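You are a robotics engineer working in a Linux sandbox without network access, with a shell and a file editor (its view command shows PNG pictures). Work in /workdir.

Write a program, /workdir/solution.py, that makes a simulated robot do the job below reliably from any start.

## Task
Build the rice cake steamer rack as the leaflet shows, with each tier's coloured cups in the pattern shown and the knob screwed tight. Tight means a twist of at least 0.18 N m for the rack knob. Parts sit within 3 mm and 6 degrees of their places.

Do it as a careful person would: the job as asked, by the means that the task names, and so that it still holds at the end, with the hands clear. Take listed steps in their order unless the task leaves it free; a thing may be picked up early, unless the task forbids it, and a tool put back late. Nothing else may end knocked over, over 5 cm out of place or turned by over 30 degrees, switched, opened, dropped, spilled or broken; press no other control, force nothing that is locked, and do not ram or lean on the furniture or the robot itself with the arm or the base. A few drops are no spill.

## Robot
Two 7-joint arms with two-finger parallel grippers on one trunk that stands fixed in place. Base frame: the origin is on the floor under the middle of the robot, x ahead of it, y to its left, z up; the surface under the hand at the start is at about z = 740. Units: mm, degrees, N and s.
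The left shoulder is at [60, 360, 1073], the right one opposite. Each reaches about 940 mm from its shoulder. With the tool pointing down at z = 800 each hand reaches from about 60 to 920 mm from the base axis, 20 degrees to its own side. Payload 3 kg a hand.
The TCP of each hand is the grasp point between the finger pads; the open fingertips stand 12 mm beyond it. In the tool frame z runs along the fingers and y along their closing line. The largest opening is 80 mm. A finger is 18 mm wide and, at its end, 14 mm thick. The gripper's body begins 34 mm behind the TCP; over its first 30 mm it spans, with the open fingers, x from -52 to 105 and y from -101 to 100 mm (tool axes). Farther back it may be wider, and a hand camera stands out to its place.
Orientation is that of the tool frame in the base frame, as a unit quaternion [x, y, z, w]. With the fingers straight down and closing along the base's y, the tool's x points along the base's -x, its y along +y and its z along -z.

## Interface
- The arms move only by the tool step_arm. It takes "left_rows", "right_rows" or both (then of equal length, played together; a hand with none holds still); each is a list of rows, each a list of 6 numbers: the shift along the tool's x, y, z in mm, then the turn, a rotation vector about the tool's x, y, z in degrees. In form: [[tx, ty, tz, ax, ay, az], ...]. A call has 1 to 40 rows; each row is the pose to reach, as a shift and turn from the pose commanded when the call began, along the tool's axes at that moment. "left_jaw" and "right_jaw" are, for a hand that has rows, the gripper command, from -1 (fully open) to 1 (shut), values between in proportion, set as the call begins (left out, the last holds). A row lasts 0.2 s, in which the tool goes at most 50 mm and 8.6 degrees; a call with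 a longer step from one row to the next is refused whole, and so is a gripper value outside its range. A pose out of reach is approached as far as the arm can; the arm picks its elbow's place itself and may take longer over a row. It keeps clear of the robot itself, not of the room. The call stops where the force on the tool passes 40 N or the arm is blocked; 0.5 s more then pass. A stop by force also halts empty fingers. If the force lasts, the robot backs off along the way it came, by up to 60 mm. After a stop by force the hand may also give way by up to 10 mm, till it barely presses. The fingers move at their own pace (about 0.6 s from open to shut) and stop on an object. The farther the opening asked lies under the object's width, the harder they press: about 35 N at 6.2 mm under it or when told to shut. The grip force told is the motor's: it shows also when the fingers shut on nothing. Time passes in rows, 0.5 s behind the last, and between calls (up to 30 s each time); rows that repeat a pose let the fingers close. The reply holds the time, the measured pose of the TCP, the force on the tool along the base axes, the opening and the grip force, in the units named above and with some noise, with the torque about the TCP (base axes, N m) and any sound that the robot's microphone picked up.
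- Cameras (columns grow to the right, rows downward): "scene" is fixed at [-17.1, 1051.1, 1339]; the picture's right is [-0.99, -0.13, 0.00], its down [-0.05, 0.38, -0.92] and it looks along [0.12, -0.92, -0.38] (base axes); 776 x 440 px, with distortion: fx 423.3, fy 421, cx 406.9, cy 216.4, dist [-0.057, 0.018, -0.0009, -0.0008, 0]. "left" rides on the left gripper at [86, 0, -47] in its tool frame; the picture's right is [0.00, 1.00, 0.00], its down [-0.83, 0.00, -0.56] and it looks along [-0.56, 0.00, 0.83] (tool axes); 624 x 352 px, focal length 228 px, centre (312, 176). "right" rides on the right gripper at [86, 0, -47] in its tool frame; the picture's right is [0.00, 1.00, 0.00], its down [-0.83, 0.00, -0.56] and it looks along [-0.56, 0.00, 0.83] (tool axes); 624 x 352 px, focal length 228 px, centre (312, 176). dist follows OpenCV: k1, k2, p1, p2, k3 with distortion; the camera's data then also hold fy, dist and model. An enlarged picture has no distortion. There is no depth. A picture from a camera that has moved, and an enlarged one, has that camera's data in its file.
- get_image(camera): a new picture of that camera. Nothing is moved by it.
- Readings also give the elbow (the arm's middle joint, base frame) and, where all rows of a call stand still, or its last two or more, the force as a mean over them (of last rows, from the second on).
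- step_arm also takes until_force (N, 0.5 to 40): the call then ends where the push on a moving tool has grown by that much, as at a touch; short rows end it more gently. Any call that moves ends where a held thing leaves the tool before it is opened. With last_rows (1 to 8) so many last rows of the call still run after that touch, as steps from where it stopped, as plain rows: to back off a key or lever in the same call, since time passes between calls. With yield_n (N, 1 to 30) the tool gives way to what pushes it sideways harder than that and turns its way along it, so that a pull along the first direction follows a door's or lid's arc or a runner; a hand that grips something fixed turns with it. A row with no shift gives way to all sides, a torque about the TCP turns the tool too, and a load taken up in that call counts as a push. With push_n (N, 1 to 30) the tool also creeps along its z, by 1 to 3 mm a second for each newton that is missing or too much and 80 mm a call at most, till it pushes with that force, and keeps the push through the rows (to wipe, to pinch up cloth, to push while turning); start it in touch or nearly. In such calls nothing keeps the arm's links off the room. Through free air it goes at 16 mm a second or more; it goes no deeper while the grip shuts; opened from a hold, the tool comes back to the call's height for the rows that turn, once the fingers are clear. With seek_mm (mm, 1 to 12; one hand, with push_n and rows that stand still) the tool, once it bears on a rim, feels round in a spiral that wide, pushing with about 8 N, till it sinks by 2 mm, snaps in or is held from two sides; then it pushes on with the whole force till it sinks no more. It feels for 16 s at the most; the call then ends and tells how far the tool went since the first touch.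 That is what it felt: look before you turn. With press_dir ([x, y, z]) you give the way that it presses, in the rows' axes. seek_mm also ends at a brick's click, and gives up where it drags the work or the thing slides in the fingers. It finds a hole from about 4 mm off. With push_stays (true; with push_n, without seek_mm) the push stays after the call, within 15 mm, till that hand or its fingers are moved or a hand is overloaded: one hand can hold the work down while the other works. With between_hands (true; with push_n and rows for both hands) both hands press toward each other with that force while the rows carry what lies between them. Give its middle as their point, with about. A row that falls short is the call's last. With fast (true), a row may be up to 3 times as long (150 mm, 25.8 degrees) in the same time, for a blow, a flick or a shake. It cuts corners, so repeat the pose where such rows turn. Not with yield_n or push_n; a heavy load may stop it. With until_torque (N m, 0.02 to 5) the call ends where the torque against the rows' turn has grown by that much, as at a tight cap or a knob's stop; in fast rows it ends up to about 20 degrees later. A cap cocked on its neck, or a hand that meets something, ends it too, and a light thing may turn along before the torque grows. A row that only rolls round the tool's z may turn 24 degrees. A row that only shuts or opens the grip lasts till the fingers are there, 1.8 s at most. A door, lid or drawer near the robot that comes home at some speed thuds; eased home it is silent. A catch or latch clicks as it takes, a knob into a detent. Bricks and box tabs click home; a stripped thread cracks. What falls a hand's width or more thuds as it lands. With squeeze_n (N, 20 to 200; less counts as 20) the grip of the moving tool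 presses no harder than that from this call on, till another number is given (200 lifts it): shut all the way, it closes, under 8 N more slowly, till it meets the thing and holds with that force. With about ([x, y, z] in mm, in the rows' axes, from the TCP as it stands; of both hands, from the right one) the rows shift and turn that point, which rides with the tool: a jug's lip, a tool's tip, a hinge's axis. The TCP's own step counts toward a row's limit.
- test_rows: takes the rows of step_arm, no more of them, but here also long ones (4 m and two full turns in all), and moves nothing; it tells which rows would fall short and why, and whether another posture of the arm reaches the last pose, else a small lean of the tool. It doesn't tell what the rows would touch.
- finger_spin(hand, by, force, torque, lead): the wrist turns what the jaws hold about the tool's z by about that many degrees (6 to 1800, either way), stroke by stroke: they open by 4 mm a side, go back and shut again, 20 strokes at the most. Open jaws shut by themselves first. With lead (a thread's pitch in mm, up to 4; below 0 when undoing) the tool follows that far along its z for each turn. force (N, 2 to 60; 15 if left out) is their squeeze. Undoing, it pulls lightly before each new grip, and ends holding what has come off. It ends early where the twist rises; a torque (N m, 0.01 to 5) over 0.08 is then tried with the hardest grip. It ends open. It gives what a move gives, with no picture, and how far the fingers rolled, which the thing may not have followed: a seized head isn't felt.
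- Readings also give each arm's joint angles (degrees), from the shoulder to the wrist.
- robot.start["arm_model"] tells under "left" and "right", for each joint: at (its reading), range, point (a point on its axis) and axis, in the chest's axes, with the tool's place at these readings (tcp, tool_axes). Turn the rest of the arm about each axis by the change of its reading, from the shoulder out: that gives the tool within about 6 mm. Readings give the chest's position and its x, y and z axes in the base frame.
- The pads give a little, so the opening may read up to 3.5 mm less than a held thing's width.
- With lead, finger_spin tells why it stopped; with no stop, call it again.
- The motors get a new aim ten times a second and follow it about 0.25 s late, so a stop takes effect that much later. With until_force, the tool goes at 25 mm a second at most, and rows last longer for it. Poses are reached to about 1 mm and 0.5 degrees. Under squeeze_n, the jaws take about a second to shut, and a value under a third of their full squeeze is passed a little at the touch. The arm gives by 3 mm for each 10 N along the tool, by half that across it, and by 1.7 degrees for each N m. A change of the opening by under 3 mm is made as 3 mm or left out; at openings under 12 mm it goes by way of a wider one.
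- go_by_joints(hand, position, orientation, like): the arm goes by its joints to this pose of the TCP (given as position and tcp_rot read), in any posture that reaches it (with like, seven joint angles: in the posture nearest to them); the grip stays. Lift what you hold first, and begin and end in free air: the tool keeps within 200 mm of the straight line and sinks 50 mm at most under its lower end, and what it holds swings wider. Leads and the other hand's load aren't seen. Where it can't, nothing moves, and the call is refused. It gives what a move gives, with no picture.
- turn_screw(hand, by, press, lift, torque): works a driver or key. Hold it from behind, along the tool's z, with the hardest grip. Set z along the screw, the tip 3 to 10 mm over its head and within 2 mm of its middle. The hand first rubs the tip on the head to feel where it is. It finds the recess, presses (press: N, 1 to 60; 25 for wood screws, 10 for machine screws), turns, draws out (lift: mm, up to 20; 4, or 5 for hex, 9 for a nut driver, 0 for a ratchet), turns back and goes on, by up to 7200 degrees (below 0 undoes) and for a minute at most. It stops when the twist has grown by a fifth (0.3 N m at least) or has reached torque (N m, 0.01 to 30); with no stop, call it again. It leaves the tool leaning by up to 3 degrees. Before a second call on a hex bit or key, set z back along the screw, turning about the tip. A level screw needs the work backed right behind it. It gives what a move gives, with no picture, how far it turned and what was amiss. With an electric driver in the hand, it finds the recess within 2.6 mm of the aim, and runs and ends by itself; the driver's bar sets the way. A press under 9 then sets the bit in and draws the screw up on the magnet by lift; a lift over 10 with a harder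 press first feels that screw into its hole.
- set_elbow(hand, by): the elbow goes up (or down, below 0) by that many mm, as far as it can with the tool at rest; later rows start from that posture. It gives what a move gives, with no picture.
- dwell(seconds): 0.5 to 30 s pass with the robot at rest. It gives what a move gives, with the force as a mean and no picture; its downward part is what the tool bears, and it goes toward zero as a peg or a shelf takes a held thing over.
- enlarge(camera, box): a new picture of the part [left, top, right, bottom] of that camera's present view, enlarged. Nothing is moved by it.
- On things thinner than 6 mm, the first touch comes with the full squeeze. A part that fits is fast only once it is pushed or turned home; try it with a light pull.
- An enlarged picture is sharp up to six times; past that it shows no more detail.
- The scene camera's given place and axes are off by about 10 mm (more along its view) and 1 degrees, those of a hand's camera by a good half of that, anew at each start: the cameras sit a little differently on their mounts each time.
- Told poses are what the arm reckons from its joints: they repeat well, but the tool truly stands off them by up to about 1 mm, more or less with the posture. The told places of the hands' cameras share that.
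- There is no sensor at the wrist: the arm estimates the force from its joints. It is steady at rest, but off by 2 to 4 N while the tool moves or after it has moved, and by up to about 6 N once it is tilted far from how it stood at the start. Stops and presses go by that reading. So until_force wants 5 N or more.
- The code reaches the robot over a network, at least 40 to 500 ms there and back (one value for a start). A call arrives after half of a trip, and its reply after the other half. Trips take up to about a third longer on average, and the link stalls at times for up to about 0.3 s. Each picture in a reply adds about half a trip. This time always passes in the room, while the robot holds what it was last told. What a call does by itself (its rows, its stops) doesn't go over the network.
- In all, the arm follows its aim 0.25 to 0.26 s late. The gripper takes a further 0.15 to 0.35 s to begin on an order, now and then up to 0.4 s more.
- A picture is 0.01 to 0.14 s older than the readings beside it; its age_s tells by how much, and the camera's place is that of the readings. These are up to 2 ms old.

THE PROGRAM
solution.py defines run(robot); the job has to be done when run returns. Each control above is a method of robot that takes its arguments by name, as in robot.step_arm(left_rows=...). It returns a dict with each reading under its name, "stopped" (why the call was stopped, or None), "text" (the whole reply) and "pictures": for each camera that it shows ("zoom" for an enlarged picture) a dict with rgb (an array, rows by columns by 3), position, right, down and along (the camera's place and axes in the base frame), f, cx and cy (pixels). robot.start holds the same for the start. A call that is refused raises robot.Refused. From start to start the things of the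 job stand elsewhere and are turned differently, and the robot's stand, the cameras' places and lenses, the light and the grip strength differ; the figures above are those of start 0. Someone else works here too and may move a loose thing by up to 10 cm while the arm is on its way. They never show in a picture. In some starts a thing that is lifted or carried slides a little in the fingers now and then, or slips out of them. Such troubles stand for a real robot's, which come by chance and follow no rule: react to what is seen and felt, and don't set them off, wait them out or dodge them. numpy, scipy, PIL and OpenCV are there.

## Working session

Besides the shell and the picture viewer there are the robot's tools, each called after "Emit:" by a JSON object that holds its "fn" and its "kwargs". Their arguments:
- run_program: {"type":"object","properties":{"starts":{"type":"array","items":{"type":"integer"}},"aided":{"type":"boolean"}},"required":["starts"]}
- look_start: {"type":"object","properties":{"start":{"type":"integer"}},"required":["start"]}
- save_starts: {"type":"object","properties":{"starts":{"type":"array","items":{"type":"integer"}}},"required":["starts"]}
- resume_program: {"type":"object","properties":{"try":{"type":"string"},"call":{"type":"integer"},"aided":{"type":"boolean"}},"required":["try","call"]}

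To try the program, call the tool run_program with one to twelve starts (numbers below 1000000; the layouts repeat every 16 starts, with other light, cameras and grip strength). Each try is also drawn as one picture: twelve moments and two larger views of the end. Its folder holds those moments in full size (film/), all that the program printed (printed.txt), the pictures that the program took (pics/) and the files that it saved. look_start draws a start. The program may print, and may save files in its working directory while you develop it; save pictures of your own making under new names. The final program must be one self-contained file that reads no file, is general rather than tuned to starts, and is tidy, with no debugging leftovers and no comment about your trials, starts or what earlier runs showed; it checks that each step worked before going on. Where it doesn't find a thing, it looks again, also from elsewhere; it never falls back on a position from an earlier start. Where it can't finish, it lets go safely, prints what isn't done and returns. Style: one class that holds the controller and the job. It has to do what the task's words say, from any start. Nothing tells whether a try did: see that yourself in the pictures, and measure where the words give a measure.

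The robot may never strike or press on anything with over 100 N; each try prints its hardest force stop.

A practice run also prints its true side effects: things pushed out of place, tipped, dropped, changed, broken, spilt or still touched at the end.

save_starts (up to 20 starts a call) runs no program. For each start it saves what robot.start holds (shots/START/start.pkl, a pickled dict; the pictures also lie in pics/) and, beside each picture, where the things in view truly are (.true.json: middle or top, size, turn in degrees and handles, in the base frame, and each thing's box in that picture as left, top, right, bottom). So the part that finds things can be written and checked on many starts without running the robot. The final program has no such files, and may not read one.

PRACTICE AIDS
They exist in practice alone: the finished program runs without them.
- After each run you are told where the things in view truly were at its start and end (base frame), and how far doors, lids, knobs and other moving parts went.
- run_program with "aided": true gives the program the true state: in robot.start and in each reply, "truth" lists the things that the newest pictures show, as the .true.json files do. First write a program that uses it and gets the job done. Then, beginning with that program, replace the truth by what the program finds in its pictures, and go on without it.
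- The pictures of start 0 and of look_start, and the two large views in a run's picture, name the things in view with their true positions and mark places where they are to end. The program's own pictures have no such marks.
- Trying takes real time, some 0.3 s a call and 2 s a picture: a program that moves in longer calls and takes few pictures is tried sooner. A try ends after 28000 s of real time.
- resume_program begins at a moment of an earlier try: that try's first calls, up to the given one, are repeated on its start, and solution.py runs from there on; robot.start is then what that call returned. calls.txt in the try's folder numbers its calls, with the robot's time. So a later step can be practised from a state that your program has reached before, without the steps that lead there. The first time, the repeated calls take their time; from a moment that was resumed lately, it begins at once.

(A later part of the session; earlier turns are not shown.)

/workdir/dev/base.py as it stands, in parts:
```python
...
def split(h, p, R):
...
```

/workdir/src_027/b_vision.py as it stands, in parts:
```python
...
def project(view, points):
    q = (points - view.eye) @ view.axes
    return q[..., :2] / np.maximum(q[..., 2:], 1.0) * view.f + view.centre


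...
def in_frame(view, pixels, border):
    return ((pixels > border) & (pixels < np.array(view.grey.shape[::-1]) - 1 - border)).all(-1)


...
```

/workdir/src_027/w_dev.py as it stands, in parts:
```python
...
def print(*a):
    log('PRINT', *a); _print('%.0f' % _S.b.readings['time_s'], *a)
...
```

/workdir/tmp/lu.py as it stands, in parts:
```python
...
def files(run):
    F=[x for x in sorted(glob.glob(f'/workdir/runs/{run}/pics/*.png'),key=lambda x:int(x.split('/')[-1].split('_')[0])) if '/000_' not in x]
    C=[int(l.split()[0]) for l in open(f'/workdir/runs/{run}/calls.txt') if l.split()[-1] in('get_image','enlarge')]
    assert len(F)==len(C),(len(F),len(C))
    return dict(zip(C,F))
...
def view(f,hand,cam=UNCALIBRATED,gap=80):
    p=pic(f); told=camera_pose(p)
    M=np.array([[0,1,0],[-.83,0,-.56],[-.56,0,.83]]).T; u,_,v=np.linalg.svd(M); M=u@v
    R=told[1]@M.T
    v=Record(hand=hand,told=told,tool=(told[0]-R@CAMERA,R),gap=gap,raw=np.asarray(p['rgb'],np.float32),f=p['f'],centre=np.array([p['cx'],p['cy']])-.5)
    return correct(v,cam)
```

Emit:
{"fn": "run_program", "kwargs": {"starts": [2000,2017,2034,2051,2068,2085,2102,2119,2136,2153,2170,2187], "aided": false}}

```text
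start 2000: the program ran to its end; ended at 917 s after 514 calls; force stops 0; side effects: none; picture: runs/027_start2000/film.png
truly, at the start (base frame, mm): steamer rack base middle [575.0, -172.0, 800.0], turned -87.0 degrees; pink cake cup middle [672.0, 173.0, 762.0], turned -108.0 degrees; green cake cup middle [405.0, 122.0, 762.0], turned 64.0 degrees; pink cake cup middle [715.0, 254.0, 759.0], turned 135.0 degrees; green cake cup middle [498.0, 126.0, 762.0], turned -90.0 degrees; pink cake cup middle [492.0, 206.0, 762.0], turned 55.0 degrees; green cake cup middle [688.0, 19.0, 762.0], turned 125.0 degrees; yellow cake cup middle [485.0, 18.0, 762.0], turned 95.0 degrees; yellow cake cup middle [696.0, 92.0, 762.0], turned 6.0 degrees; purple cake cup middle [413.0, 338.0, 754.0], turned -49.0 degrees; yellow cake cup middle [564.0, 46.0, 762.0], turned -172.0 degrees; yellow cake cup middle [576.0, 318.0, 754.0], turned -161.0 degrees; purple cake cup middle [580.0, 209.0, 762.0], turned -90.0 degrees; spacer tube middle [405.0, -233.0, 766.0], turned 18.0 degrees; steamer rack tier middle [598.0, -442.0, 767.0], turned 29.0 degrees; rack knob middle [367.0, -406.0, 755.0], turned -8.0 degrees
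truly, at the end (base frame, mm): steamer rack base middle [579.0, -171.0, 800.0], turned -91.0 degrees; pink cake cup middle [636.0, -141.0, 770.0], turned -156.0 degrees; green cake cup middle [522.0, -203.0, 770.0], turned -65.0 degrees; pink cake cup middle [525.0, -138.0, 770.0], turned 108.0 degrees; pink cake cup middle [579.0, -236.0, 770.0], turned -20.0 degrees; yellow cake cup middle [634.0, -203.0, 826.0], turned 55.0 degrees; yellow cake cup middle [580.0, -108.0, 826.0], turned 36.0 degrees; purple cake cup middle [523.0, -202.0, 826.0], turned -115.0 degrees; yellow cake cup middle [578.0, -234.0, 826.0], turned 176.0 degrees; yellow cake cup middle [525.0, -139.0, 826.0], turned -161.0 degrees; purple cake cup middle [633.0, -138.0, 826.0], turned -122.0 degrees; steamer rack tier middle [579.0, -171.0, 827.0], turned 29.0 degrees; rack knob middle [579.0, -171.0, 861.0], turned -40.0 degrees; white cake box right front ear middle [461.0, 500.0, 741.0], turned to -0.0 degrees (shut 90.0, open 0.0); white cake box middle [568.0, 610.0, 741.0], turned -90.0 degrees; white cake box right side middle [568.0, 500.0, 741.0], turned to -0.0 degrees (shut 90.0, open 0.0)
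truly, parts that move: white cake box right front ear turns from 90 (shut) to 0 (open) degrees: -0 at the start, -0 to -0 on the way, -0 at the end; white cake box right side turns from 90 (shut) to 0 (open) degrees: -0 at the start, -0 to -0 on the way, -0 at the end
The knob takes 0.36 N m.
The rack is built.

start 2017: the program ran to its end; ended at 933 s after 537 calls; force stops 0; side effects: none; picture: runs/027_start2017/film.png
truly, at the start (base frame, mm): steamer rack base middle [552.0, -80.0, 800.0], turned -101.0 degrees; pink cake cup middle [377.0, 219.0, 762.0], turned -39.0 degrees; green cake cup middle [306.0, 117.0, 754.0], turned -10.0 degrees; pink cake cup middle [677.0, 365.0, 758.0], turned 34.0 degrees; green cake cup middle [661.0, 194.0, 762.0], turned 101.0 degrees; pink cake cup middle [326.0, 304.0, 759.0], turned 33.0 degrees; green cake cup middle [619.0, 97.0, 759.0], turned 28.0 degrees; yellow cake cup middle [474.0, 96.0, 759.0], turned 75.0 degrees; yellow cake cup middle [813.0, 223.0, 754.0], turned 158.0 degrees; purple cake cup middle [464.0, 429.0, 754.0], turned -8.0 degrees; yellow cake cup middle [591.0, 401.0, 754.0], turned -125.0 degrees; yellow cake cup middle [349.0, 401.0, 754.0], turned 110.0 degrees; purple cake cup middle [541.0, 313.0, 762.0], turned -90.0 degrees; spacer tube middle [350.0, -181.0, 750.0], turned -2.0 degrees; steamer rack tier middle [537.0, -360.0, 767.0], turned -94.0 degrees; rack knob middle [360.0, -304.0, 763.0], turned 57.0 degrees
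truly, at the end (base frame, mm): steamer rack base middle [554.0, -78.0, 800.0], turned -109.0 degrees; pink cake cup middle [535.0, -139.0, 770.0], turned -108.0 degrees; green cake cup middle [493.0, -92.0, 770.0], turned 42.0 degrees; pink cake cup middle [511.0, -31.0, 770.0], turned 21.0 degrees; green cake cup middle [596.0, -128.0, 770.0], turned 73.0 degrees; pink cake cup middle [617.0, -66.0, 770.0], turned 95.0 degrees; green cake cup middle [575.0, -18.0, 770.0], turned 32.0 degrees; yellow cake cup middle [511.0, -30.0, 826.0], turned 49.0 degrees; yellow cake cup middle [574.0, -18.0, 826.0], turned 168.0 degrees; purple cake cup middle [616.0, -65.0, 826.0], turned -75.0 degrees; yellow cake cup middle [534.0, -137.0, 826.0], turned 147.0 degrees; yellow cake cup middle [597.0, -124.0, 826.0], turned 113.0 degrees; purple cake cup middle [492.0, -91.0, 826.0], turned -87.0 degrees; steamer rack tier middle [554.0, -78.0, 827.0], turned -48.0 degrees; rack knob middle [554.0, -78.0, 861.0], turned 37.0 degrees; white cake box right front ear middle [411.0, 600.0, 741.0], turned to -0.0 degrees (shut 90.0, open 0.0)
truly, parts that move: white cake box right front ear turns from 90 (shut) to 0 (open) degrees: -0 at the start, -0 to -0 on the way, -0 at the end
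Setback: no pink cup is in sight and in reach
The knob takes 0.45 N m.
The rack is built.

start 2034: the program ran to its end; ended at 934 s after 519 calls; force stops 0; side effects: none; picture: runs/027_start2034/film.png
truly, at the start (base frame, mm): steamer rack base middle [575.0, -103.0, 800.0], turned -91.0 degrees; pink cake cup middle [562.0, 73.0, 762.0], turned -92.0 degrees; green cake cup middle [409.0, 58.0, 762.0], turned -178.0 degrees; pink cake cup middle [496.0, 219.0, 762.0], turned 163.0 degrees; green cake cup middle [504.0, 152.0, 762.0], turned -92.0 degrees; pink cake cup middle [386.0, 227.0, 762.0], turned 147.0 degrees; green cake cup middle [556.0, 376.0, 754.0], turned -14.0 degrees; yellow cake cup middle [501.0, 69.0, 762.0], turned -92.0 degrees; yellow cake cup middle [874.0, 214.0, 754.0], turned -5.0 degrees; purple cake cup middle [473.0, 379.0, 754.0], turned 28.0 degrees; yellow cake cup middle [675.0, 142.0, 762.0], turned -16.0 degrees; yellow cake cup middle [422.0, 156.0, 762.0], turned -92.0 degrees; purple cake cup middle [591.0, 232.0, 762.0], turned -92.0 degrees; spacer tube middle [435.0, -458.0, 774.0], turned -94.0 degrees; steamer rack tier middle [518.0, -315.0, 767.0], turned 3.0 degrees; rack knob middle [374.0, -191.0, 755.0], turned -148.0 degrees
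truly, at the end (base frame, mm): steamer rack base middle [573.0, -102.0, 800.0], turned -96.0 degrees; pink cake cup middle [521.0, -64.0, 770.0], turned -109.0 degrees; pink cake cup middle [565.0, -167.0, 770.0], turned 87.0 degrees; green cake cup middle [513.0, -128.0, 770.0], turned 132.0 degrees; green cake cup middle [626.0, -141.0, 770.0], turned -50.0 degrees; yellow cake cup middle [566.0, -164.0, 826.0], turned -98.0 degrees; yellow cake cup middle [522.0, -65.0, 826.0], turned -39.0 degrees; purple cake cup middle [515.0, -127.0, 826.0], turned 32.0 degrees; yellow cake cup middle [580.0, -39.0, 826.0], turned -32.0 degrees; yellow cake cup middle [624.0, -141.0, 826.0], turned -108.0 degrees; purple cake cup middle [631.0, -76.0, 826.0], turned -99.0 degrees; steamer rack tier middle [573.0, -102.0, 827.0], turned 24.0 degrees; rack knob middle [573.0, -102.0, 861.0], turned 155.0 degrees; white cake box right front ear middle [461.0, 549.0, 741.0], turned to -0.0 degrees (shut 90.0, open 0.0); white cake box inner wall middle [408.0, 660.0, 741.0], turned to -0.0 degrees (shut 90.0, open 0.0); white cake box wall top middle [435.0, 660.0, 741.0], turned to -0.0 degrees (shut 90.0, open 0.0)
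truly, parts that move: white cake box right front ear turns from 90 (shut) to 0 (open) degrees: -0 at the start, -0 to -0 on the way, -0 at the end; white cake box inner wall turns from 90 (shut) to 0 (open) degrees: -0 at the start, -0 to -0 on the way, -0 at the end; white cake box wall top turns from 90 (shut) to 0 (open) degrees: -0 at the start, -0 to -0 on the way, -0 at the end
The knob takes 0.44 N m.
The rack is built.

start 2051: the program ran to its end; ended at 759 s after 519 calls; force stops 0; side effects: none; picture: runs/027_start2051/film.png
truly, at the start (base frame, mm): steamer rack base middle [572.0, -77.0, 800.0], turned -101.0 degrees; pink cake cup middle [591.0, 230.0, 762.0], turned -90.0 degrees; green cake cup middle [373.0, 135.0, 759.0], turned 118.0 degrees; pink cake cup middle [458.0, 434.0, 754.0], turned -60.0 degrees; green cake cup middle [726.0, 312.0, 759.0], turned 115.0 degrees; pink cake cup middle [547.0, 456.0, 754.0], turned 82.0 degrees; green cake cup middle [520.0, 164.0, 762.0], turned 2.0 degrees; yellow cake cup middle [497.0, 243.0, 762.0], turned -6.0 degrees; yellow cake cup middle [709.0, 152.0, 762.0], turned 36.0 degrees; purple cake cup middle [424.0, 300.0, 762.0], turned -3.0 degrees; yellow cake cup middle [592.0, 147.0, 762.0], turned -90.0 degrees; yellow cake cup middle [425.0, 230.0, 762.0], turned -90.0 degrees; purple cake cup middle [591.0, 313.0, 762.0], turned -90.0 degrees; spacer tube middle [384.0, -185.0, 766.0], turned 3.0 degrees; steamer rack tier middle [595.0, -336.0, 767.0], turned 6.0 degrees; rack knob middle [358.0, -375.0, 755.0], turned -35.0 degrees
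truly, at the end (base frame, mm): steamer rack base middle [573.0, -78.0, 800.0], turned -104.0 degrees; green cake cup middle [511.0, -96.0, 770.0], turned -44.0 degrees; pink cake cup middle [527.0, -34.0, 770.0], turned -64.0 degrees; pink cake cup middle [558.0, -140.0, 770.0], turned -22.0 degrees; green cake cup middle [620.0, -123.0, 770.0], turned -61.0 degrees; yellow cake cup middle [560.0, -139.0, 826.0], turned -1.0 degrees; yellow cake cup middle [527.0, -35.0, 826.0], turned -7.0 degrees; purple cake cup middle [636.0, -59.0, 826.0], turned -46.0 degrees; yellow cake cup middle [621.0, -121.0, 826.0], turned -104.0 degrees; yellow cake cup middle [589.0, -17.0, 826.0], turned -94.0 degrees; purple cake cup middle [512.0, -96.0, 826.0], turned -83.0 degrees; steamer rack tier middle [573.0, -78.0, 827.0], turned 17.0 degrees; rack knob middle [573.0, -78.0, 861.0], turned -80.0 degrees; white cake box right front ear middle [461.0, 599.0, 741.0], turned to -0.0 degrees (shut 90.0, open 0.0); white cake box right side middle [568.0, 599.0, 741.0], turned to -0.0 degrees (shut 90.0, open 0.0); white cake box right back ear middle [674.0, 600.0, 741.0], turned to 0.0 degrees (shut 90.0, open 0.0)
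truly, parts that move: white cake box right front ear turns from 90 (shut) to 0 (open) degrees: -0 at the start, -0 to -0 on the way, -0 at the end; white cake box right side turns from 90 (shut) to 0 (open) degrees: -0 at the start, -0 to -0 on the way, -0 at the end; white cake box right back ear turns from 90 (shut) to 0 (open) degrees: 0 at the start, 0 to 0 on the way, 0 at the end
The knob takes 0.36 N m.
The rack is built.

start 2068: the program ran to its end; ended at 642 s after 386 calls; force stops 0; side effects: none; picture: runs/027_start2068/film.png
truly, at the start (base frame, mm): steamer rack base middle [492.0, 1.0, 800.0], turned -81.0 degrees; pink cake cup middle [276.0, 375.0, 759.0], turned -171.0 degrees; green cake cup middle [273.0, 186.0, 759.0], turned 87.0 degrees; pink cake cup middle [375.0, 475.0, 754.0], turned -149.0 degrees; green cake cup middle [291.0, 451.0, 754.0], turned 36.0 degrees; pink cake cup middle [606.0, 211.0, 762.0], turned 180.0 degrees; green cake cup middle [709.0, 335.0, 754.0], turned 8.0 degrees; yellow cake cup middle [414.0, 186.0, 762.0], turned 25.0 degrees; yellow cake cup middle [581.0, 298.0, 762.0], turned -117.0 degrees; purple cake cup middle [390.0, 337.0, 762.0], turned -173.0 degrees; yellow cake cup middle [491.0, 197.0, 762.0], turned -90.0 degrees; yellow cake cup middle [325.0, 280.0, 762.0], turned -90.0 degrees; purple cake cup middle [491.0, 363.0, 762.0], turned -90.0 degrees; spacer tube middle [355.0, 18.0, 766.0], turned 173.0 degrees; steamer rack tier middle [501.0, -233.0, 767.0], turned -178.0 degrees; rack knob middle [358.0, -404.0, 755.0], turned -65.0 degrees
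truly, at the end (base frame, mm): steamer rack base middle [492.0, 1.0, 800.0], turned -81.0 degrees; pink cake cup middle [542.0, 42.0, 770.0], turned -61.0 degrees; green cake cup middle [442.0, -39.0, 770.0], turned -66.0 degrees; pink cake cup middle [433.0, 25.0, 770.0], turned -110.0 degrees; green cake cup middle [482.0, 64.0, 770.0], turned 115.0 degrees; pink cake cup middle [501.0, -62.0, 770.0], turned 108.0 degrees; green cake cup middle [550.0, -21.0, 770.0], turned 7.0 degrees; yellow cake cup middle [414.0, 186.0, 762.0], turned 25.0 degrees; yellow cake cup middle [581.0, 298.0, 762.0], turned -117.0 degrees; purple cake cup middle [390.0, 337.0, 762.0], turned -173.0 degrees; yellow cake cup middle [491.0, 197.0, 762.0], turned -90.0 degrees; yellow cake cup middle [325.0, 280.0, 762.0], turned -90.0 degrees; purple cake cup middle [491.0, 363.0, 762.0], turned -90.0 degrees; spacer tube middle [366.0, -23.0, 750.0], turned -165.0 degrees; steamer rack tier middle [501.0, -233.0, 767.0], turned -178.0 degrees; rack knob middle [358.0, -404.0, 755.0], turned -65.0 degrees
Setback: no pink cup is in sight and in reach
Setback: the spacer slipped out of the fingers
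Setback: no spacer is in sight and in reach
Setback: no spacer is in sight and in reach
Setback: no spacer is in sight and in reach
Setback: no spacer is in sight and in reach
Setback: no spacer is in sight and in reach
Setback: no spacer is in sight and in reach
Setback: no spacer is in sight and in reach
Not done: spacer, tier, upper cups, knob, tightening the knob.

start 2085: the program ran to its end; ended at 835 s after 555 calls; force stops 0; side effects: none; picture: runs/027_start2085/film.png
truly, at the start (base frame, mm): steamer rack base middle [579.0, 29.0, 800.0], turned -89.0 degrees; pink cake cup middle [484.0, 409.0, 758.0], turned -89.0 degrees; green cake cup middle [520.0, 206.0, 762.0], turned -80.0 degrees; pink cake cup middle [702.0, 466.0, 754.0], turned -131.0 degrees; green cake cup middle [488.0, 285.0, 762.0], turned 170.0 degrees; pink cake cup middle [608.0, 211.0, 762.0], turned -151.0 degrees; green cake cup middle [672.0, 293.0, 762.0], turned 69.0 degrees; yellow cake cup middle [353.0, 211.0, 758.0], turned 13.0 degrees; yellow cake cup middle [403.0, 465.0, 754.0], turned 129.0 degrees; purple cake cup middle [653.0, 366.0, 762.0], turned 179.0 degrees; yellow cake cup middle [598.0, 475.0, 754.0], turned -108.0 degrees; yellow cake cup middle [416.0, 308.0, 762.0], turned 11.0 degrees; purple cake cup middle [572.0, 355.0, 762.0], turned -90.0 degrees; spacer tube middle [446.0, -112.0, 766.0], turned 85.0 degrees; steamer rack tier middle [616.0, -330.0, 767.0], turned 8.0 degrees; rack knob middle [566.0, -116.0, 755.0], turned 55.0 degrees
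truly, at the end (base frame, mm): steamer rack base middle [580.0, 28.0, 800.0], turned -93.0 degrees; green cake cup middle [635.0, -7.0, 770.0], turned -104.0 degrees; green cake cup middle [584.0, 94.0, 770.0], turned -171.0 degrees; pink cake cup middle [578.0, -36.0, 770.0], turned 147.0 degrees; green cake cup middle [524.0, -2.0, 770.0], turned 106.0 degrees; yellow cake cup middle [579.0, -36.0, 826.0], turned -110.0 degrees; yellow cake cup middle [527.0, 62.0, 826.0], turned 96.0 degrees; purple cake cup middle [637.0, 58.0, 826.0], turned 126.0 degrees; yellow cake cup middle [583.0, 91.0, 826.0], turned -110.0 degrees; yellow cake cup middle [635.0, -7.0, 826.0], turned -11.0 degrees; purple cake cup middle [525.0, -1.0, 826.0], turned -72.0 degrees; steamer rack tier middle [581.0, 28.0, 827.0], turned 28.0 degrees; rack knob middle [580.0, 28.0, 861.0], turned -12.0 degrees; white cake box right front ear middle [461.0, 649.0, 741.0], turned to -0.0 degrees (shut 90.0, open 0.0); white cake box right side middle [568.0, 649.0, 741.0], turned to -0.0 degrees (shut 90.0, open 0.0); white cake box inner wall middle [408.0, 760.0, 741.0], turned to -0.0 degrees (shut 90.0, open 0.0)
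truly, parts that move: white cake box right front ear turns from 90 (shut) to 0 (open) degrees: -0 at the start, -0 to -0 on the way, -0 at the end; white cake box right side turns from 90 (shut) to 0 (open) degrees: -0 at the start, -0 to -0 on the way, -0 at the end; white cake box inner wall turns from 90 (shut) to 0 (open) degrees: -0 at the start, -0 to -0 on the way, -0 at the end
Setback: no green cup is in sight and in reach
The knob takes 0.26 N m.
The rack is built.

start 2102: the program ran to its end; ended at 920 s after 519 calls; force stops 0; side effects: none; picture: runs/027_start2102/film.png
truly, at the start (base frame, mm): steamer rack base middle [557.0, 62.0, 800.0], turned -92.0 degrees; pink cake cup middle [541.0, 330.0, 762.0], turned -90.0 degrees; green cake cup middle [316.0, 253.0, 754.0], turned 26.0 degrees; pink cake cup middle [592.0, 556.0, 754.0], turned 61.0 degrees; green cake cup middle [392.0, 510.0, 754.0], turned 167.0 degrees; pink cake cup middle [634.0, 339.0, 762.0], turned 37.0 degrees; green cake cup middle [638.0, 212.0, 762.0], turned 31.0 degrees; yellow cake cup middle [441.0, 210.0, 762.0], turned 38.0 degrees; yellow cake cup middle [763.0, 384.0, 754.0], turned -55.0 degrees; purple cake cup middle [400.0, 406.0, 762.0], turned -21.0 degrees; yellow cake cup middle [541.0, 247.0, 762.0], turned -90.0 degrees; yellow cake cup middle [375.0, 330.0, 762.0], turned -90.0 degrees; purple cake cup middle [541.0, 413.0, 762.0], turned -90.0 degrees; spacer tube middle [370.0, -63.0, 750.0], turned -2.0 degrees; steamer rack tier middle [567.0, -242.0, 767.0], turned -87.0 degrees; rack knob middle [302.0, -298.0, 755.0], turned 32.0 degrees
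truly, at the end (base frame, mm): steamer rack base middle [559.0, 62.0, 800.0], turned -94.0 degrees; pink cake cup middle [506.0, 97.0, 770.0], turned -73.0 degrees; green cake cup middle [501.0, 34.0, 770.0], turned 82.0 degrees; green cake cup middle [564.0, 125.0, 770.0], turned 133.0 degrees; pink cake cup middle [554.0, -2.0, 770.0], turned -37.0 degrees; green cake cup middle [614.0, 25.0, 770.0], turned 28.0 degrees; yellow cake cup middle [611.0, 26.0, 826.0], turned 34.0 degrees; yellow cake cup middle [565.0, 125.0, 826.0], turned -69.0 degrees; purple cake cup middle [501.0, 34.0, 826.0], turned 4.0 degrees; yellow cake cup middle [552.0, -2.0, 826.0], turned -146.0 degrees; yellow cake cup middle [506.0, 98.0, 826.0], turned -166.0 degrees; purple cake cup middle [617.0, 89.0, 826.0], turned -144.0 degrees; steamer rack tier middle [559.0, 62.0, 827.0], turned -95.0 degrees; rack knob middle [559.0, 62.0, 861.0], turned 94.0 degrees; white cake box right front ear middle [411.0, 700.0, 741.0], turned to -0.0 degrees (shut 90.0, open 0.0); white cake box right side middle [518.0, 700.0, 741.0], turned to -0.0 degrees (shut 90.0, open 0.0)
truly, parts that move: white cake box right front ear turns from 90 (shut) to 0 (open) degrees: -0 at the start, -0 to -0 on the way, -0 at the end; white cake box right side turns from 90 (shut) to 0 (open) degrees: -0 at the start, -0 to -0 on the way, -0 at the end
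The knob takes 0.53 N m.
The rack is built.

start 2119: the program ran to its end; ended at 1022 s after 619 calls; force stops 1, the hardest at 40 N; side effects: none; picture: runs/027_start2119/film.png
truly, at the start (base frame, mm): steamer rack base middle [477.0, 72.0, 800.0], turned -83.0 degrees; pink cake cup middle [401.0, 343.0, 762.0], turned -27.0 degrees; green cake cup middle [271.0, 225.0, 758.0], turned -116.0 degrees; pink cake cup middle [689.0, 393.0, 754.0], turned 17.0 degrees; green cake cup middle [660.0, 304.0, 754.0], turned 82.0 degrees; pink cake cup middle [403.0, 535.0, 754.0], turned 178.0 degrees; green cake cup middle [562.0, 226.0, 762.0], turned 79.0 degrees; yellow cake cup middle [409.0, 247.0, 762.0], turned -90.0 degrees; yellow cake cup middle [561.0, 387.0, 762.0], turned -162.0 degrees; purple cake cup middle [606.0, 506.0, 754.0], turned -135.0 degrees; yellow cake cup middle [492.0, 247.0, 762.0], turned -90.0 degrees; yellow cake cup middle [260.0, 379.0, 754.0], turned 82.0 degrees; purple cake cup middle [492.0, 413.0, 762.0], turned -90.0 degrees; spacer tube middle [272.0, -292.0, 766.0], turned 177.0 degrees; steamer rack tier middle [425.0, -165.0, 767.0], turned 93.0 degrees; rack knob middle [259.0, -207.0, 755.0], turned 174.0 degrees
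truly, at the end (base frame, mm): steamer rack base middle [477.0, 73.0, 800.0], turned -85.0 degrees; pink cake cup middle [418.0, 100.0, 770.0], turned -122.0 degrees; green cake cup middle [470.0, 137.0, 770.0], turned 0.0 degrees; yellow cake cup middle [482.0, 10.0, 826.0], turned -146.0 degrees; yellow cake cup middle [535.0, 46.0, 826.0], turned 162.0 degrees; purple cake cup middle [426.0, 36.0, 826.0], turned -170.0 degrees; yellow cake cup middle [472.0, 135.0, 826.0], turned -96.0 degrees; yellow cake cup middle [419.0, 100.0, 826.0], turned -24.0 degrees; purple cake cup middle [529.0, 108.0, 826.0], turned -135.0 degrees; steamer rack tier middle [477.0, 73.0, 827.0], turned 95.0 degrees; rack knob middle [477.0, 73.0, 861.0], turned -154.0 degrees; white cake box right front ear middle [361.0, 699.0, 741.0], turned to -0.0 degrees (shut 90.0, open 0.0); white cake box right side middle [468.0, 699.0, 741.0], turned to -0.0 degrees (shut 90.0, open 0.0); folded orange t-shirt middle [605.0, -525.0, 771.0], turned -89.0 degrees; folded grey t-shirt middle [615.0, -521.0, 750.0], turned -91.0 degrees; white cake box right back ear middle [574.0, 700.0, 741.0], turned to 0.0 degrees (shut 90.0, open 0.0)
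truly, parts that move: white cake box right front ear turns from 90 (shut) to 0 (open) degrees: -0 at the start, -0 to -0 on the way, -0 at the end; white cake box right side turns from 90 (shut) to 0 (open) degrees: -0 at the start, -0 to -0 on the way, -0 at the end; white cake box right back ear turns from 90 (shut) to 0 (open) degrees: 0 at the start, 0 to 0 on the way, 0 at the end
Setback: the cup did not go home
Setback: no green cup is in sight and in reach
The knob takes 0.43 N m.
The rack is built.

start 2136: the program ran to its end; ended at 780 s after 499 calls; force stops 0; side effects: none; picture: runs/027_start2136/film.png
truly, at the start (base frame, mm): steamer rack base middle [616.0, 49.0, 800.0], turned -86.0 degrees; pink cake cup middle [454.0, 329.0, 762.0], turned 99.0 degrees; green cake cup middle [506.0, 409.0, 762.0], turned -41.0 degrees; pink cake cup middle [675.0, 413.0, 762.0], turned -90.0 degrees; green cake cup middle [834.0, 363.0, 754.0], turned 35.0 degrees; pink cake cup middle [391.0, 232.0, 762.0], turned 12.0 degrees; green cake cup middle [689.0, 256.0, 762.0], turned 115.0 degrees; yellow cake cup middle [495.0, 231.0, 762.0], turned -108.0 degrees; yellow cake cup middle [844.0, 454.0, 754.0], turned 7.0 degrees; purple cake cup middle [700.0, 520.0, 754.0], turned -100.0 degrees; yellow cake cup middle [596.0, 210.0, 762.0], turned 72.0 degrees; yellow cake cup middle [373.0, 332.0, 758.0], turned 139.0 degrees; purple cake cup middle [592.0, 413.0, 762.0], turned -90.0 degrees; spacer tube middle [396.0, 143.0, 766.0], turned -119.0 degrees; steamer rack tier middle [590.0, -165.0, 767.0], turned 0.0 degrees; rack knob middle [427.0, -173.0, 763.0], turned 96.0 degrees
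truly, at the end (base frame, mm): steamer rack base middle [617.0, 47.0, 800.0], turned -92.0 degrees; pink cake cup middle [615.0, -18.0, 770.0], turned 27.0 degrees; green cake cup middle [561.0, 16.0, 770.0], turned -13.0 degrees; pink cake cup middle [674.0, 74.0, 770.0], turned -162.0 degrees; green cake cup middle [620.0, 110.0, 770.0], turned 32.0 degrees; pink cake cup middle [564.0, 81.0, 770.0], turned 90.0 degrees; green cake cup middle [672.0, 12.0, 770.0], turned 103.0 degrees; yellow cake cup middle [671.0, 11.0, 826.0], turned -131.0 degrees; yellow cake cup middle [621.0, 109.0, 826.0], turned -76.0 degrees; purple cake cup middle [675.0, 76.0, 826.0], turned 166.0 degrees; yellow cake cup middle [613.0, -18.0, 826.0], turned 40.0 degrees; yellow cake cup middle [564.0, 79.0, 826.0], turned 0.0 degrees; purple cake cup middle [562.0, 17.0, 826.0], turned -83.0 degrees; spacer tube middle [617.0, 46.0, 782.0], turned -120.0 degrees; steamer rack tier middle [617.0, 46.0, 827.0], turned 27.0 degrees; rack knob middle [617.0, 47.0, 861.0], turned 80.0 degrees
The knob takes 0.31 N m.
The rack is built.

start 2153: the program ran to its end; ended at 854 s after 513 calls; force stops 0; side effects: none; picture: runs/027_start2153/film.png
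truly, at the start (base frame, mm): steamer rack base middle [586.0, -167.0, 800.0], turned -90.0 degrees; pink cake cup middle [541.0, 22.0, 762.0], turned 162.0 degrees; green cake cup middle [390.0, 8.0, 762.0], turned 19.0 degrees; pink cake cup middle [795.0, 116.0, 754.0], turned 46.0 degrees; green cake cup middle [508.0, 102.0, 762.0], turned -134.0 degrees; pink cake cup middle [621.0, 318.0, 754.0], turned -154.0 degrees; green cake cup middle [824.0, 208.0, 754.0], turned 53.0 degrees; yellow cake cup middle [698.0, 60.0, 762.0], turned 65.0 degrees; yellow cake cup middle [674.0, 215.0, 762.0], turned -128.0 degrees; purple cake cup middle [487.0, 184.0, 762.0], turned -137.0 degrees; yellow cake cup middle [623.0, -4.0, 759.0], turned -172.0 degrees; yellow cake cup middle [401.0, 228.0, 762.0], turned 94.0 degrees; purple cake cup middle [591.0, 213.0, 762.0], turned -90.0 degrees; spacer tube middle [709.0, -242.0, 766.0], turned -7.0 degrees; steamer rack tier middle [605.0, -425.0, 767.0], turned -72.0 degrees; rack knob middle [392.0, -470.0, 763.0], turned 138.0 degrees
truly, at the end (base frame, mm): steamer rack base middle [588.0, -167.0, 800.0], turned -93.0 degrees; pink cake cup middle [584.0, -231.0, 770.0], turned 109.0 degrees; green cake cup middle [530.0, -197.0, 770.0], turned -75.0 degrees; pink cake cup middle [535.0, -133.0, 770.0], turned 63.0 degrees; green cake cup middle [593.0, -103.0, 770.0], turned 59.0 degrees; yellow cake cup middle [585.0, -230.0, 826.0], turned 81.0 degrees; yellow cake cup middle [592.0, -104.0, 826.0], turned -141.0 degrees; purple cake cup middle [646.0, -138.0, 826.0], turned -170.0 degrees; yellow cake cup middle [536.0, -133.0, 826.0], turned -163.0 degrees; yellow cake cup middle [641.0, -202.0, 826.0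], turned 71.0 degrees; purple cake cup middle [533.0, -196.0, 826.0], turned -133.0 degrees; steamer rack tier middle [588.0, -167.0, 827.0], turned -33.0 degrees; rack knob middle [588.0, -167.0, 861.0], turned -171.0 degrees; white cake box inner wall middle [408.0, 610.0, 741.0], turned to -0.0 degrees (shut 90.0, open 0.0); white cake box wall top middle [435.0, 610.0, 741.0], turned to -0.0 degrees (shut 90.0, open 0.0); white cake box front wall middle [463.0, 610.0, 741.0], turned to -0.0 degrees (shut 90.0, open 0.0)
truly, parts that move: white cake box inner wall turns from 90 (shut) to 0 (open) degrees: -0 at the start, -0 to -0 on the way, -0 at the end; white cake box wall top turns from 90 (shut) to 0 (open) degrees: -0 at the start, -0 to -0 on the way, -0 at the end; white cake box front wall turns from 90 (shut) to 0 (open) degrees: -0 at the start, -0 to -0 on the way, -0 at the end
The knob takes 0.39 N m.
The rack is built.

start 2170: the program ran to its end; ended at 855 s after 552 calls; force stops 0; side effects: none; picture: runs/027_start2170/film.png
truly, at the start (base frame, mm): steamer rack base middle [583.0, 44.0, 800.0], turned -82.0 degrees; pink cake cup middle [652.0, 462.0, 759.0], turned 92.0 degrees; green cake cup middle [353.0, 210.0, 759.0], turned 64.0 degrees; pink cake cup middle [687.0, 387.0, 762.0], turned 8.0 degrees; green cake cup middle [428.0, 292.0, 762.0], turned -49.0 degrees; pink cake cup middle [451.0, 414.0, 762.0], turned -98.0 degrees; green cake cup middle [660.0, 227.0, 762.0], turned -147.0 degrees; yellow cake cup middle [481.0, 201.0, 762.0], turned 112.0 degrees; yellow cake cup middle [720.0, 512.0, 754.0], turned 95.0 degrees; purple cake cup middle [489.0, 519.0, 754.0], turned -21.0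 degrees; yellow cake cup middle [572.0, 258.0, 762.0], turned -93.0 degrees; yellow cake cup middle [355.0, 396.0, 759.0], turned 80.0 degrees; purple cake cup middle [571.0, 408.0, 762.0], turned -90.0 degrees; spacer tube middle [381.0, -45.0, 766.0], turned 66.0 degrees; steamer rack tier middle [622.0, -247.0, 767.0], turned -88.0 degrees; rack knob middle [393.0, -295.0, 763.0], turned 2.0 degrees
truly, at the end (base frame, mm): steamer rack base middle [608.0, -6.0, 800.0], turned -86.0 degrees; pink cake cup middle [551.0, 23.0, 770.0], turned 168.0 degrees; green cake cup middle [667.0, -34.0, 770.0], turned -145.0 degrees; pink cake cup middle [614.0, -69.0, 770.0], turned -173.0 degrees; green cake cup middle [557.0, -42.0, 770.0], turned -92.0 degrees; yellow cake cup middle [667.0, -35.0, 826.0], turned 104.0 degrees; yellow cake cup middle [604.0, 58.0, 826.0], turned 59.0 degrees; purple cake cup middle [555.0, -41.0, 826.0], turned -17.0 degrees; yellow cake cup middle [614.0, -69.0, 826.0], turned -99.0 degrees; yellow cake cup middle [550.0, 24.0, 826.0], turned -57.0 degrees; purple cake cup middle [662.0, 31.0, 826.0], turned -136.0 degrees; steamer rack tier middle [608.0, -5.0, 827.0], turned -86.0 degrees; rack knob middle [608.0, -6.0, 861.0], turned -5.0 degrees; white cake box right front ear middle [461.0, 700.0, 741.0], turned to -0.0 degrees (shut 90.0, open 0.0); white cake box right side middle [568.0, 700.0, 741.0], turned to -0.0 degrees (shut 90.0, open 0.0); white cake box inner wall middle [408.0, 810.0, 741.0], turned to -0.0 degrees (shut 90.0, open 0.0)
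truly, parts that move: white cake box right front ear turns from 90 (shut) to 0 (open) degrees: -0 at the start, -0 to -0 on the way, -0 at the end; white cake box right lid wing turns from 90 (shut) to 0 (open) degrees: 0 at the start, 0 to 0 on the way, 0 at the end; white cake box right side turns from 90 (shut) to 0 (open) degrees: -0 at the start, -0 to -0 on the way, -0 at the end; white cake box inner wall turns from 90 (shut) to 0 (open) degrees: -0 at the start, -0 to -0 on the way, -0 at the end
Setback: the base is not in sight
The knob takes 0.29 N m.
The rack is built.

start 2187: the program ran to its end; ended at 891 s after 543 calls; force stops 0; side effects: none; picture: runs/027_start2187/film.png
truly, at the start (base frame, mm): steamer rack base middle [513.0, 69.0, 800.0], turned -86.0 degrees; pink cake cup middle [496.0, 336.0, 762.0], turned -37.0 degrees; green cake cup middle [305.0, 527.0, 754.0], turned 18.0 degrees; pink cake cup middle [585.0, 465.0, 759.0], turned -47.0 degrees; green cake cup middle [409.0, 330.0, 762.0], turned -90.0 degrees; pink cake cup middle [294.0, 213.0, 762.0], turned 158.0 degrees; green cake cup middle [612.0, 219.0, 762.0], turned 88.0 degrees; yellow cake cup middle [419.0, 252.0, 762.0], turned 115.0 degrees; yellow cake cup middle [414.0, 523.0, 754.0], turned -176.0 degrees; purple cake cup middle [355.0, 416.0, 762.0], turned -137.0 degrees; yellow cake cup middle [601.0, 360.0, 762.0], turned -94.0 degrees; yellow cake cup middle [537.0, 245.0, 762.0], turned -111.0 degrees; purple cake cup middle [492.0, 413.0, 762.0], turned -90.0 degrees; spacer tube middle [299.0, -147.0, 774.0], turned 88.0 degrees; steamer rack tier middle [487.0, -272.0, 767.0], turned 18.0 degrees; rack knob middle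 [329.0, -281.0, 763.0], turned -94.0 degrees
truly, at the end (base frame, mm): steamer rack base middle [511.0, 71.0, 800.0], turned -87.0 degrees; green cake cup middle [457.0, 35.0, 770.0], turned -47.0 degrees; pink cake cup middle [454.0, 102.0, 770.0], turned 91.0 degrees; yellow cake cup middle [567.0, 42.0, 826.0], turned 133.0 degrees; yellow cake cup middle [456.0, 101.0, 826.0], turned 95.0 degrees; purple cake cup middle [455.0, 37.0, 826.0], turned -153.0 degrees; yellow cake cup middle [509.0, 135.0, 826.0], turned -112.0 degrees; yellow cake cup middle [514.0, 8.0, 826.0], turned -148.0 degrees; purple cake cup middle [565.0, 105.0, 826.0], turned -138.0 degrees; steamer rack tier middle [511.0, 72.0, 827.0], turned 32.0 degrees; rack knob middle [511.0, 71.0, 861.0], turned -99.0 degrees; white cake box right front ear middle [361.0, 699.0, 741.0], turned to -0.0 degrees (shut 90.0, open 0.0); white cake box right side middle [468.0, 699.0, 741.0], turned to -0.0 degrees (shut 90.0, open 0.0); folded orange t-shirt middle [605.0, -525.0, 771.0], turned -89.0 degrees; folded grey t-shirt middle [615.0, -521.0, 750.0], turned -91.0 degrees; white cake box right back ear middle [574.0, 700.0, 741.0], turned to 0.0 degrees (shut 90.0, open 0.0)
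truly, parts that move: white cake box right front ear turns from 90 (shut) to 0 (open) degrees: -0 at the start, -0 to -0 on the way, -0 at the end; white cake box right side turns from 90 (shut) to 0 (open) degrees: -0 at the start, -0 to -0 on the way, -0 at the end; white cake box right back ear turns from 90 (shut) to 0 (open) degrees: 0 at the start, 0 to 0 on the way, 0 at the end
The knob takes 0.42 N m.
The rack is built.
```

View /workdir/runs/027_start2068/film.png

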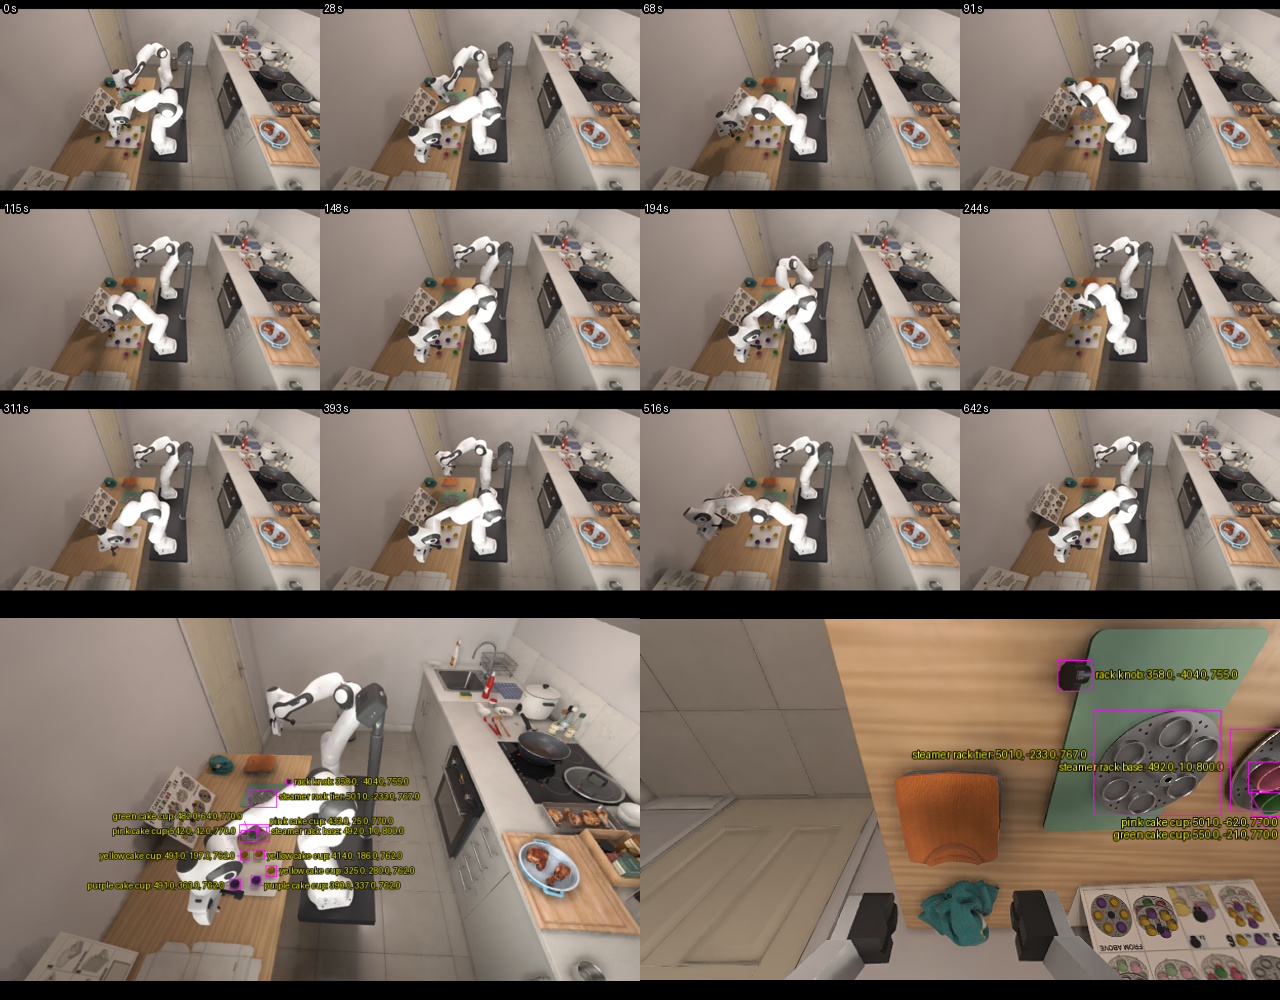

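```bash
cd /workdir && ls runs/027_start2068 && ls runs/027_start2068/pics | wc -l && wc -l runs/027_start2068/calls.txt && sed -n 175,260p runs/027_start2068/calls.txt | cut -c1-170; cat tmp/lv.py tmp/lu.py | head -80
```

```text
calls.txt
film
film.png
pics
printed.txt
solution.py
282
386 runs/027_start2068/calls.txt
175 275.3 s get_image
176 277.4 s step_arm
177 277.5 s get_image
178 280.6 s step_arm
179 280.7 s get_image
180 283.6 s step_arm
181 283.7 s get_image
182 294.8 s step_arm
183 297.4 s step_arm
184 297.5 s get_image
185 299.9 s step_arm
186 300.0 s enlarge
187 301.1 s step_arm
188 304.3 s step_arm
189 305.4 s step_arm
190 306.4 s step_arm
191 308.1 s step_arm
192 310.6 s step_arm
193 313.8 s step_arm
194 313.9 s get_image
195 315.1 s step_arm
196 317.6 s step_arm
197 318.6 s step_arm
198 319.6 s step_arm
199 320.6 s step_arm
200 321.6 s step_arm
201 323.4 s step_arm
202 323.6 s get_image
203 325.2 s step_arm
204 327.2 s step_arm
205 327.3 s get_image
206 328.8 s step_arm
207 328.9 s get_image
208 331.9 s step_arm
209 332.0 s get_image
210 334.8 s step_arm
211 334.9 s get_image
212 336.8 s step_arm
213 336.9 s enlarge
214 338.0 s step_arm
215 341.0 s step_arm
216 342.0 s step_arm
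217 343.0 s step_arm
218 344.0 s step_arm
219 345.0 s step_arm
220 346.0 s step_arm
221 347.7 s step_arm
222 349.8 s step_arm
223 350.8 s step_arm
224 355.6 s step_arm
225 355.7 s get_image
226 357.8 s step_arm
227 357.9 s get_image
228 360.1 s step_arm
229 360.2 s get_image
230 362.3 s step_arm
231 362.4 s get_image
232 365.9 s step_arm
233 367.4 s step_arm
234 367.5 s get_image
235 369.6 s step_arm
236 369.8 s get_image
237 372.1 s step_arm
238 372.2 s get_image
239 374.2 s step_arm
240 374.3 s get_image
241 378.2 s step_arm
242 378.3 s get_image
243 381.3 s step_arm
244 381.4 s get_image
245 393.1 s step_arm
246 393.2 s get_image
247 395.3 s step_arm
248 395.4 s get_image
249 397.6 s step_arm
250 397.7 s get_image
251 399.6 s step_arm
252 399.7 s get_image
253 403.1 s step_arm
254 404.9 s step_arm
255 404.9 s get_image
256 407.0 s step_arm
257 407.1 s get_image
258 409.5 s step_arm
259 409.6 s get_image
260 411.5 s step_arm
import pickle,glob,numpy as np,cv2,sys
sys.path.insert(0,'/workdir/tmp')
from core import *
np.set_printoptions(precision=1,suppress=True,linewidth=200)
def load(run):
    V,m=pickle.load(open(f'/workdir/runs/{run}/views.pkl','rb'))
    F=[x for x in sorted(glob.glob(f'/workdir/runs/{run}/pics/*.png'),key=lambda x:int(x.split('/')[-1].split('_')[0])) if '/000_' not in x]
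    assert len(F)==len(V),(len(F),len(V))
    for d,f in zip(V,F): d['file']=f
    for h in m:
        if not isinstance(m[h],Record):
            m[h]=Record(mount=m[h],cast=np.ones(3,np.float32))
            m[h].cast=colour_cast([Record(view=mkview(d,m),p=np.r_[true_of(d,'base',None,np.zeros(3))['centre'][:2],755]) for d in V[8:16] if d['hand']==h])
    return V,m
def mkview(d,m):
    v=Record(hand=d['hand'],told=d['told'],tool=d['tool'],gap=d['gap'],raw=cv2.imread(d['file'])[...,::-1].astype(np.float32),f=d['f'],centre=d['centre'],truth=d['truth'],call=d['call'])
    return correct(v,m[d['hand']])
def true_of(d,kind,colour,p):
    c=[t for t in d['truth'] if {'base':'rack base'}.get(kind,kind) in t['name'] and (not colour or colour in t['name']) and 'yaw' in t]
    return min(c,key=lambda t:np.linalg.norm(np.array(t['centre'])-p)) if c else None
def draw(v,part,scale=3,box=None,col=(0,0,255)):
    im=cv2.resize(np.clip(v.rgb[...,::-1],0,255).astype(np.uint8),None,fx=scale,fy=scale,interpolation=cv2.INTER_CUBIC)
    for q,c in part:
        pts=outline(q,v.eye)[0]; ok=in_sight(v,pts)
        for (x,y) in (project(v,pts[ok])+.5)*scale: cv2.circle(im,(int(x),int(y)),1,c,-1)
    if box is not None: im=im[box[1]*scale:box[3]*scale,box[0]*scale:box[2]*scale]
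    return im
"""load an unaided run: views by call number"""
import sys,glob,json,cv2
sys.path.insert(0,'/workdir/tmp')
from core import *
np.set_printoptions(precision=1,suppress=True,linewidth=200)
def files(run):
    F=[x for x in sorted(glob.glob(f'/workdir/runs/{run}/pics/*.png'),key=lambda x:int(x.split('/')[-1].split('_')[0])) if '/000_' not in x]
    C=[int(l.split()[0]) for l in open(f'/workdir/runs/{run}/calls.txt') if l.split()[-1] in('get_image','enlarge')]
    assert len(F)==len(C),(len(F),len(C))
    return dict(zip(C,F))
def pic(f):
    d=json.load(open(f[:-3]+'json')); d['rgb']=cv2.imread(f)[...,::-1]; return d
def view(f,hand,cam=UNCALIBRATED,gap=80):
    p=pic(f); told=camera_pose(p)
    M=np.array([[0,1,0],[-.83,0,-.56],[-.56,0,.83]]).T; u,_,v=np.linalg.svd(M); M=u@v
    R=told[1]@M.T
    v=Record(hand=hand,told=told,tool=(told[0]-R@CAMERA,R),gap=gap,raw=np.asarray(p['rgb'],np.float32),f=p['f'],centre=np.array([p['cx'],p['cy']])-.5)
    return correct(v,cam)
```

```bash
cd /workdir && sed -n 208,386p runs/027_start2068/calls.txt | awk '{printf "%s:%s ", $1, substr($4,1,3)}'; echo; python - <<'E'
import sys; sys.path.insert(0,'tmp')
from lu import *
F=files('027_start2068')
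ims=[]
for c,f in F.items():
    if 209<=c<=262:
        hand='left' if 'left' in f or 'zoom' in f else 'right'
        v=view(f,hand)
        px=project(v,np.array([366,-23,750.]))
        print(c,f.split('/')[-1],v.eye,px)
        if in_frame(v,px,5):
            im=cv2.imread(f); im=cv2.copyMakeBorder(im,80,80,80,80,cv2.BORDER_CONSTANT)
            x,y=int(px[0])+80,int(px[1])+80
            cr=cv2.resize(im[y-60:y+60,x-60:x+60],None,fx=2,fy=2,interpolation=cv2.INTER_CUBIC)
            cv2.putText(cr,str(c),(3,15),0,.5,(0,255,255),1)
            ims.append(cr)
while len(ims)%5: ims.append(0*ims[0])
cv2.imwrite('tmp/v.png',np.vstack([np.hstack(ims[i:i+5]) for i in range(0,len(ims),5)]))
E
```

```text
208:ste 209:get 210:ste 211:get 212:ste 213:enl 214:ste 215:ste 216:ste 217:ste 218:ste 219:ste 220:ste 221:ste 222:ste 223:ste 224:ste 225:get 226:ste 227:get 228:ste 229:get 230:ste 231:get 232:ste 233:ste 234:get 235:ste 236:get 237:ste 238:get 239:ste 240:get 241:ste 242:get 243:ste 244:get 245:ste 246:get 247:ste 248:get 249:ste 250:get 251:ste 252:get 253:ste 254:ste 255:get 256:ste 257:get 258:ste 259:get 260:ste 261:get 262:ste 263:get 264:ste 265:get 266:ste 267:get 268:ste 269:get 270:ste 271:get 272:ste 273:get 274:ste 275:ste 276:get 277:ste 278:get 279:ste 280:get 281:ste 282:get 283:ste 284:get 285:ste 286:get 287:ste 288:get 289:ste 290:get 291:ste 292:get 293:ste 294:get 295:ste 296:get 297:ste 298:ste 299:get 300:ste 301:get 302:ste 303:get 304:ste 305:get 306:ste 307:get 308:ste 309:get 310:ste 311:get 312:ste 313:get 314:ste 315:get 316:ste 317:get 318:ste 319:get 320:ste 321:ste 322:get 323:ste 324:get 325:ste 326:get 327:ste 328:get 329:ste 330:get 331:ste 332:get 333:ste 334:get 335:ste 336:enl 337:ste 338:ste 339:get 340:ste 341:get 342:ste 343:get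 344:ste 345:get 346:ste 347:get 348:ste 349:get 350:ste 351:ste 352:get 353:ste 354:get 355:ste 356:get 357:ste 358:get 359:ste 360:get 361:ste 362:get 363:ste 364:get 365:ste 366:get 367:ste 368:get 369:ste 370:get 371:ste 372:ste 373:get 374:ste 375:get 376:ste 377:get 378:ste 379:get 380:ste 381:get 382:ste 383:get 384:ste 385:go_ 386:ste 
209 244_left.png [491.2 126.2 972.9] [203.9 189.5]
211 246_left.png [420.1  72.9 942.2] [351.4 153.3]
213 248_zoom.png [420.1  73.4 887.4] [415.5 194.4]
225 261_left.png [ 372.5  371.4 1131.2] [ 66.8 108.6]
227 263_left.png [ 623.9  350.8 1130.4] [ 23.4 -90.6]
229 265_left.png [ 594.9   81.2 1131.4] [235.3 -62.3]
231 267_left.png [ 383.3   80.8 1129.6] [246.9 101. ]
234 271_right.png [ 373.4 -449.5 1130.2] [578.2 108.5]
236 273_right.png [ 623.9 -429.6 1130.3] [621.5 -91.1]
238 275_right.png [ 594.1 -159.4 1130.3] [413.  -62.5]
240 277_right.png [ 384.2 -160.1 1129.6] [398.  101.4]
242 279_right.png [ 492.4  -77.5 1002.5] [424.4 152.7]
244 281_right.png [374.8 -42.6 971.1] [335.7  40.1]
246 284_right.png [ 417.2 -389.3 1131.4] [548.8  80.3]
248 286_right.png [ 665.4 -369.2 1129.8] [ 587.7 -131.1]
250 288_right.png [ 622.3 -105.2 1131.5] [372.9 -86.5]
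252 290_right.png [ 424.6 -101.4 1128.5] [362.   72.1]
255 293_left.png [ 415.6  429.9 1130.8] [17.6 79.2]
257 295_left.png [ 664.9  410.5 1130.6] [ -34.4 -134.7]
259 297_left.png [ 634.8  139.7 1131.5] [ 185.8 -102.1]
261 299_left.png [ 425.1  140.9 1131.1] [207.1  73.5]
```

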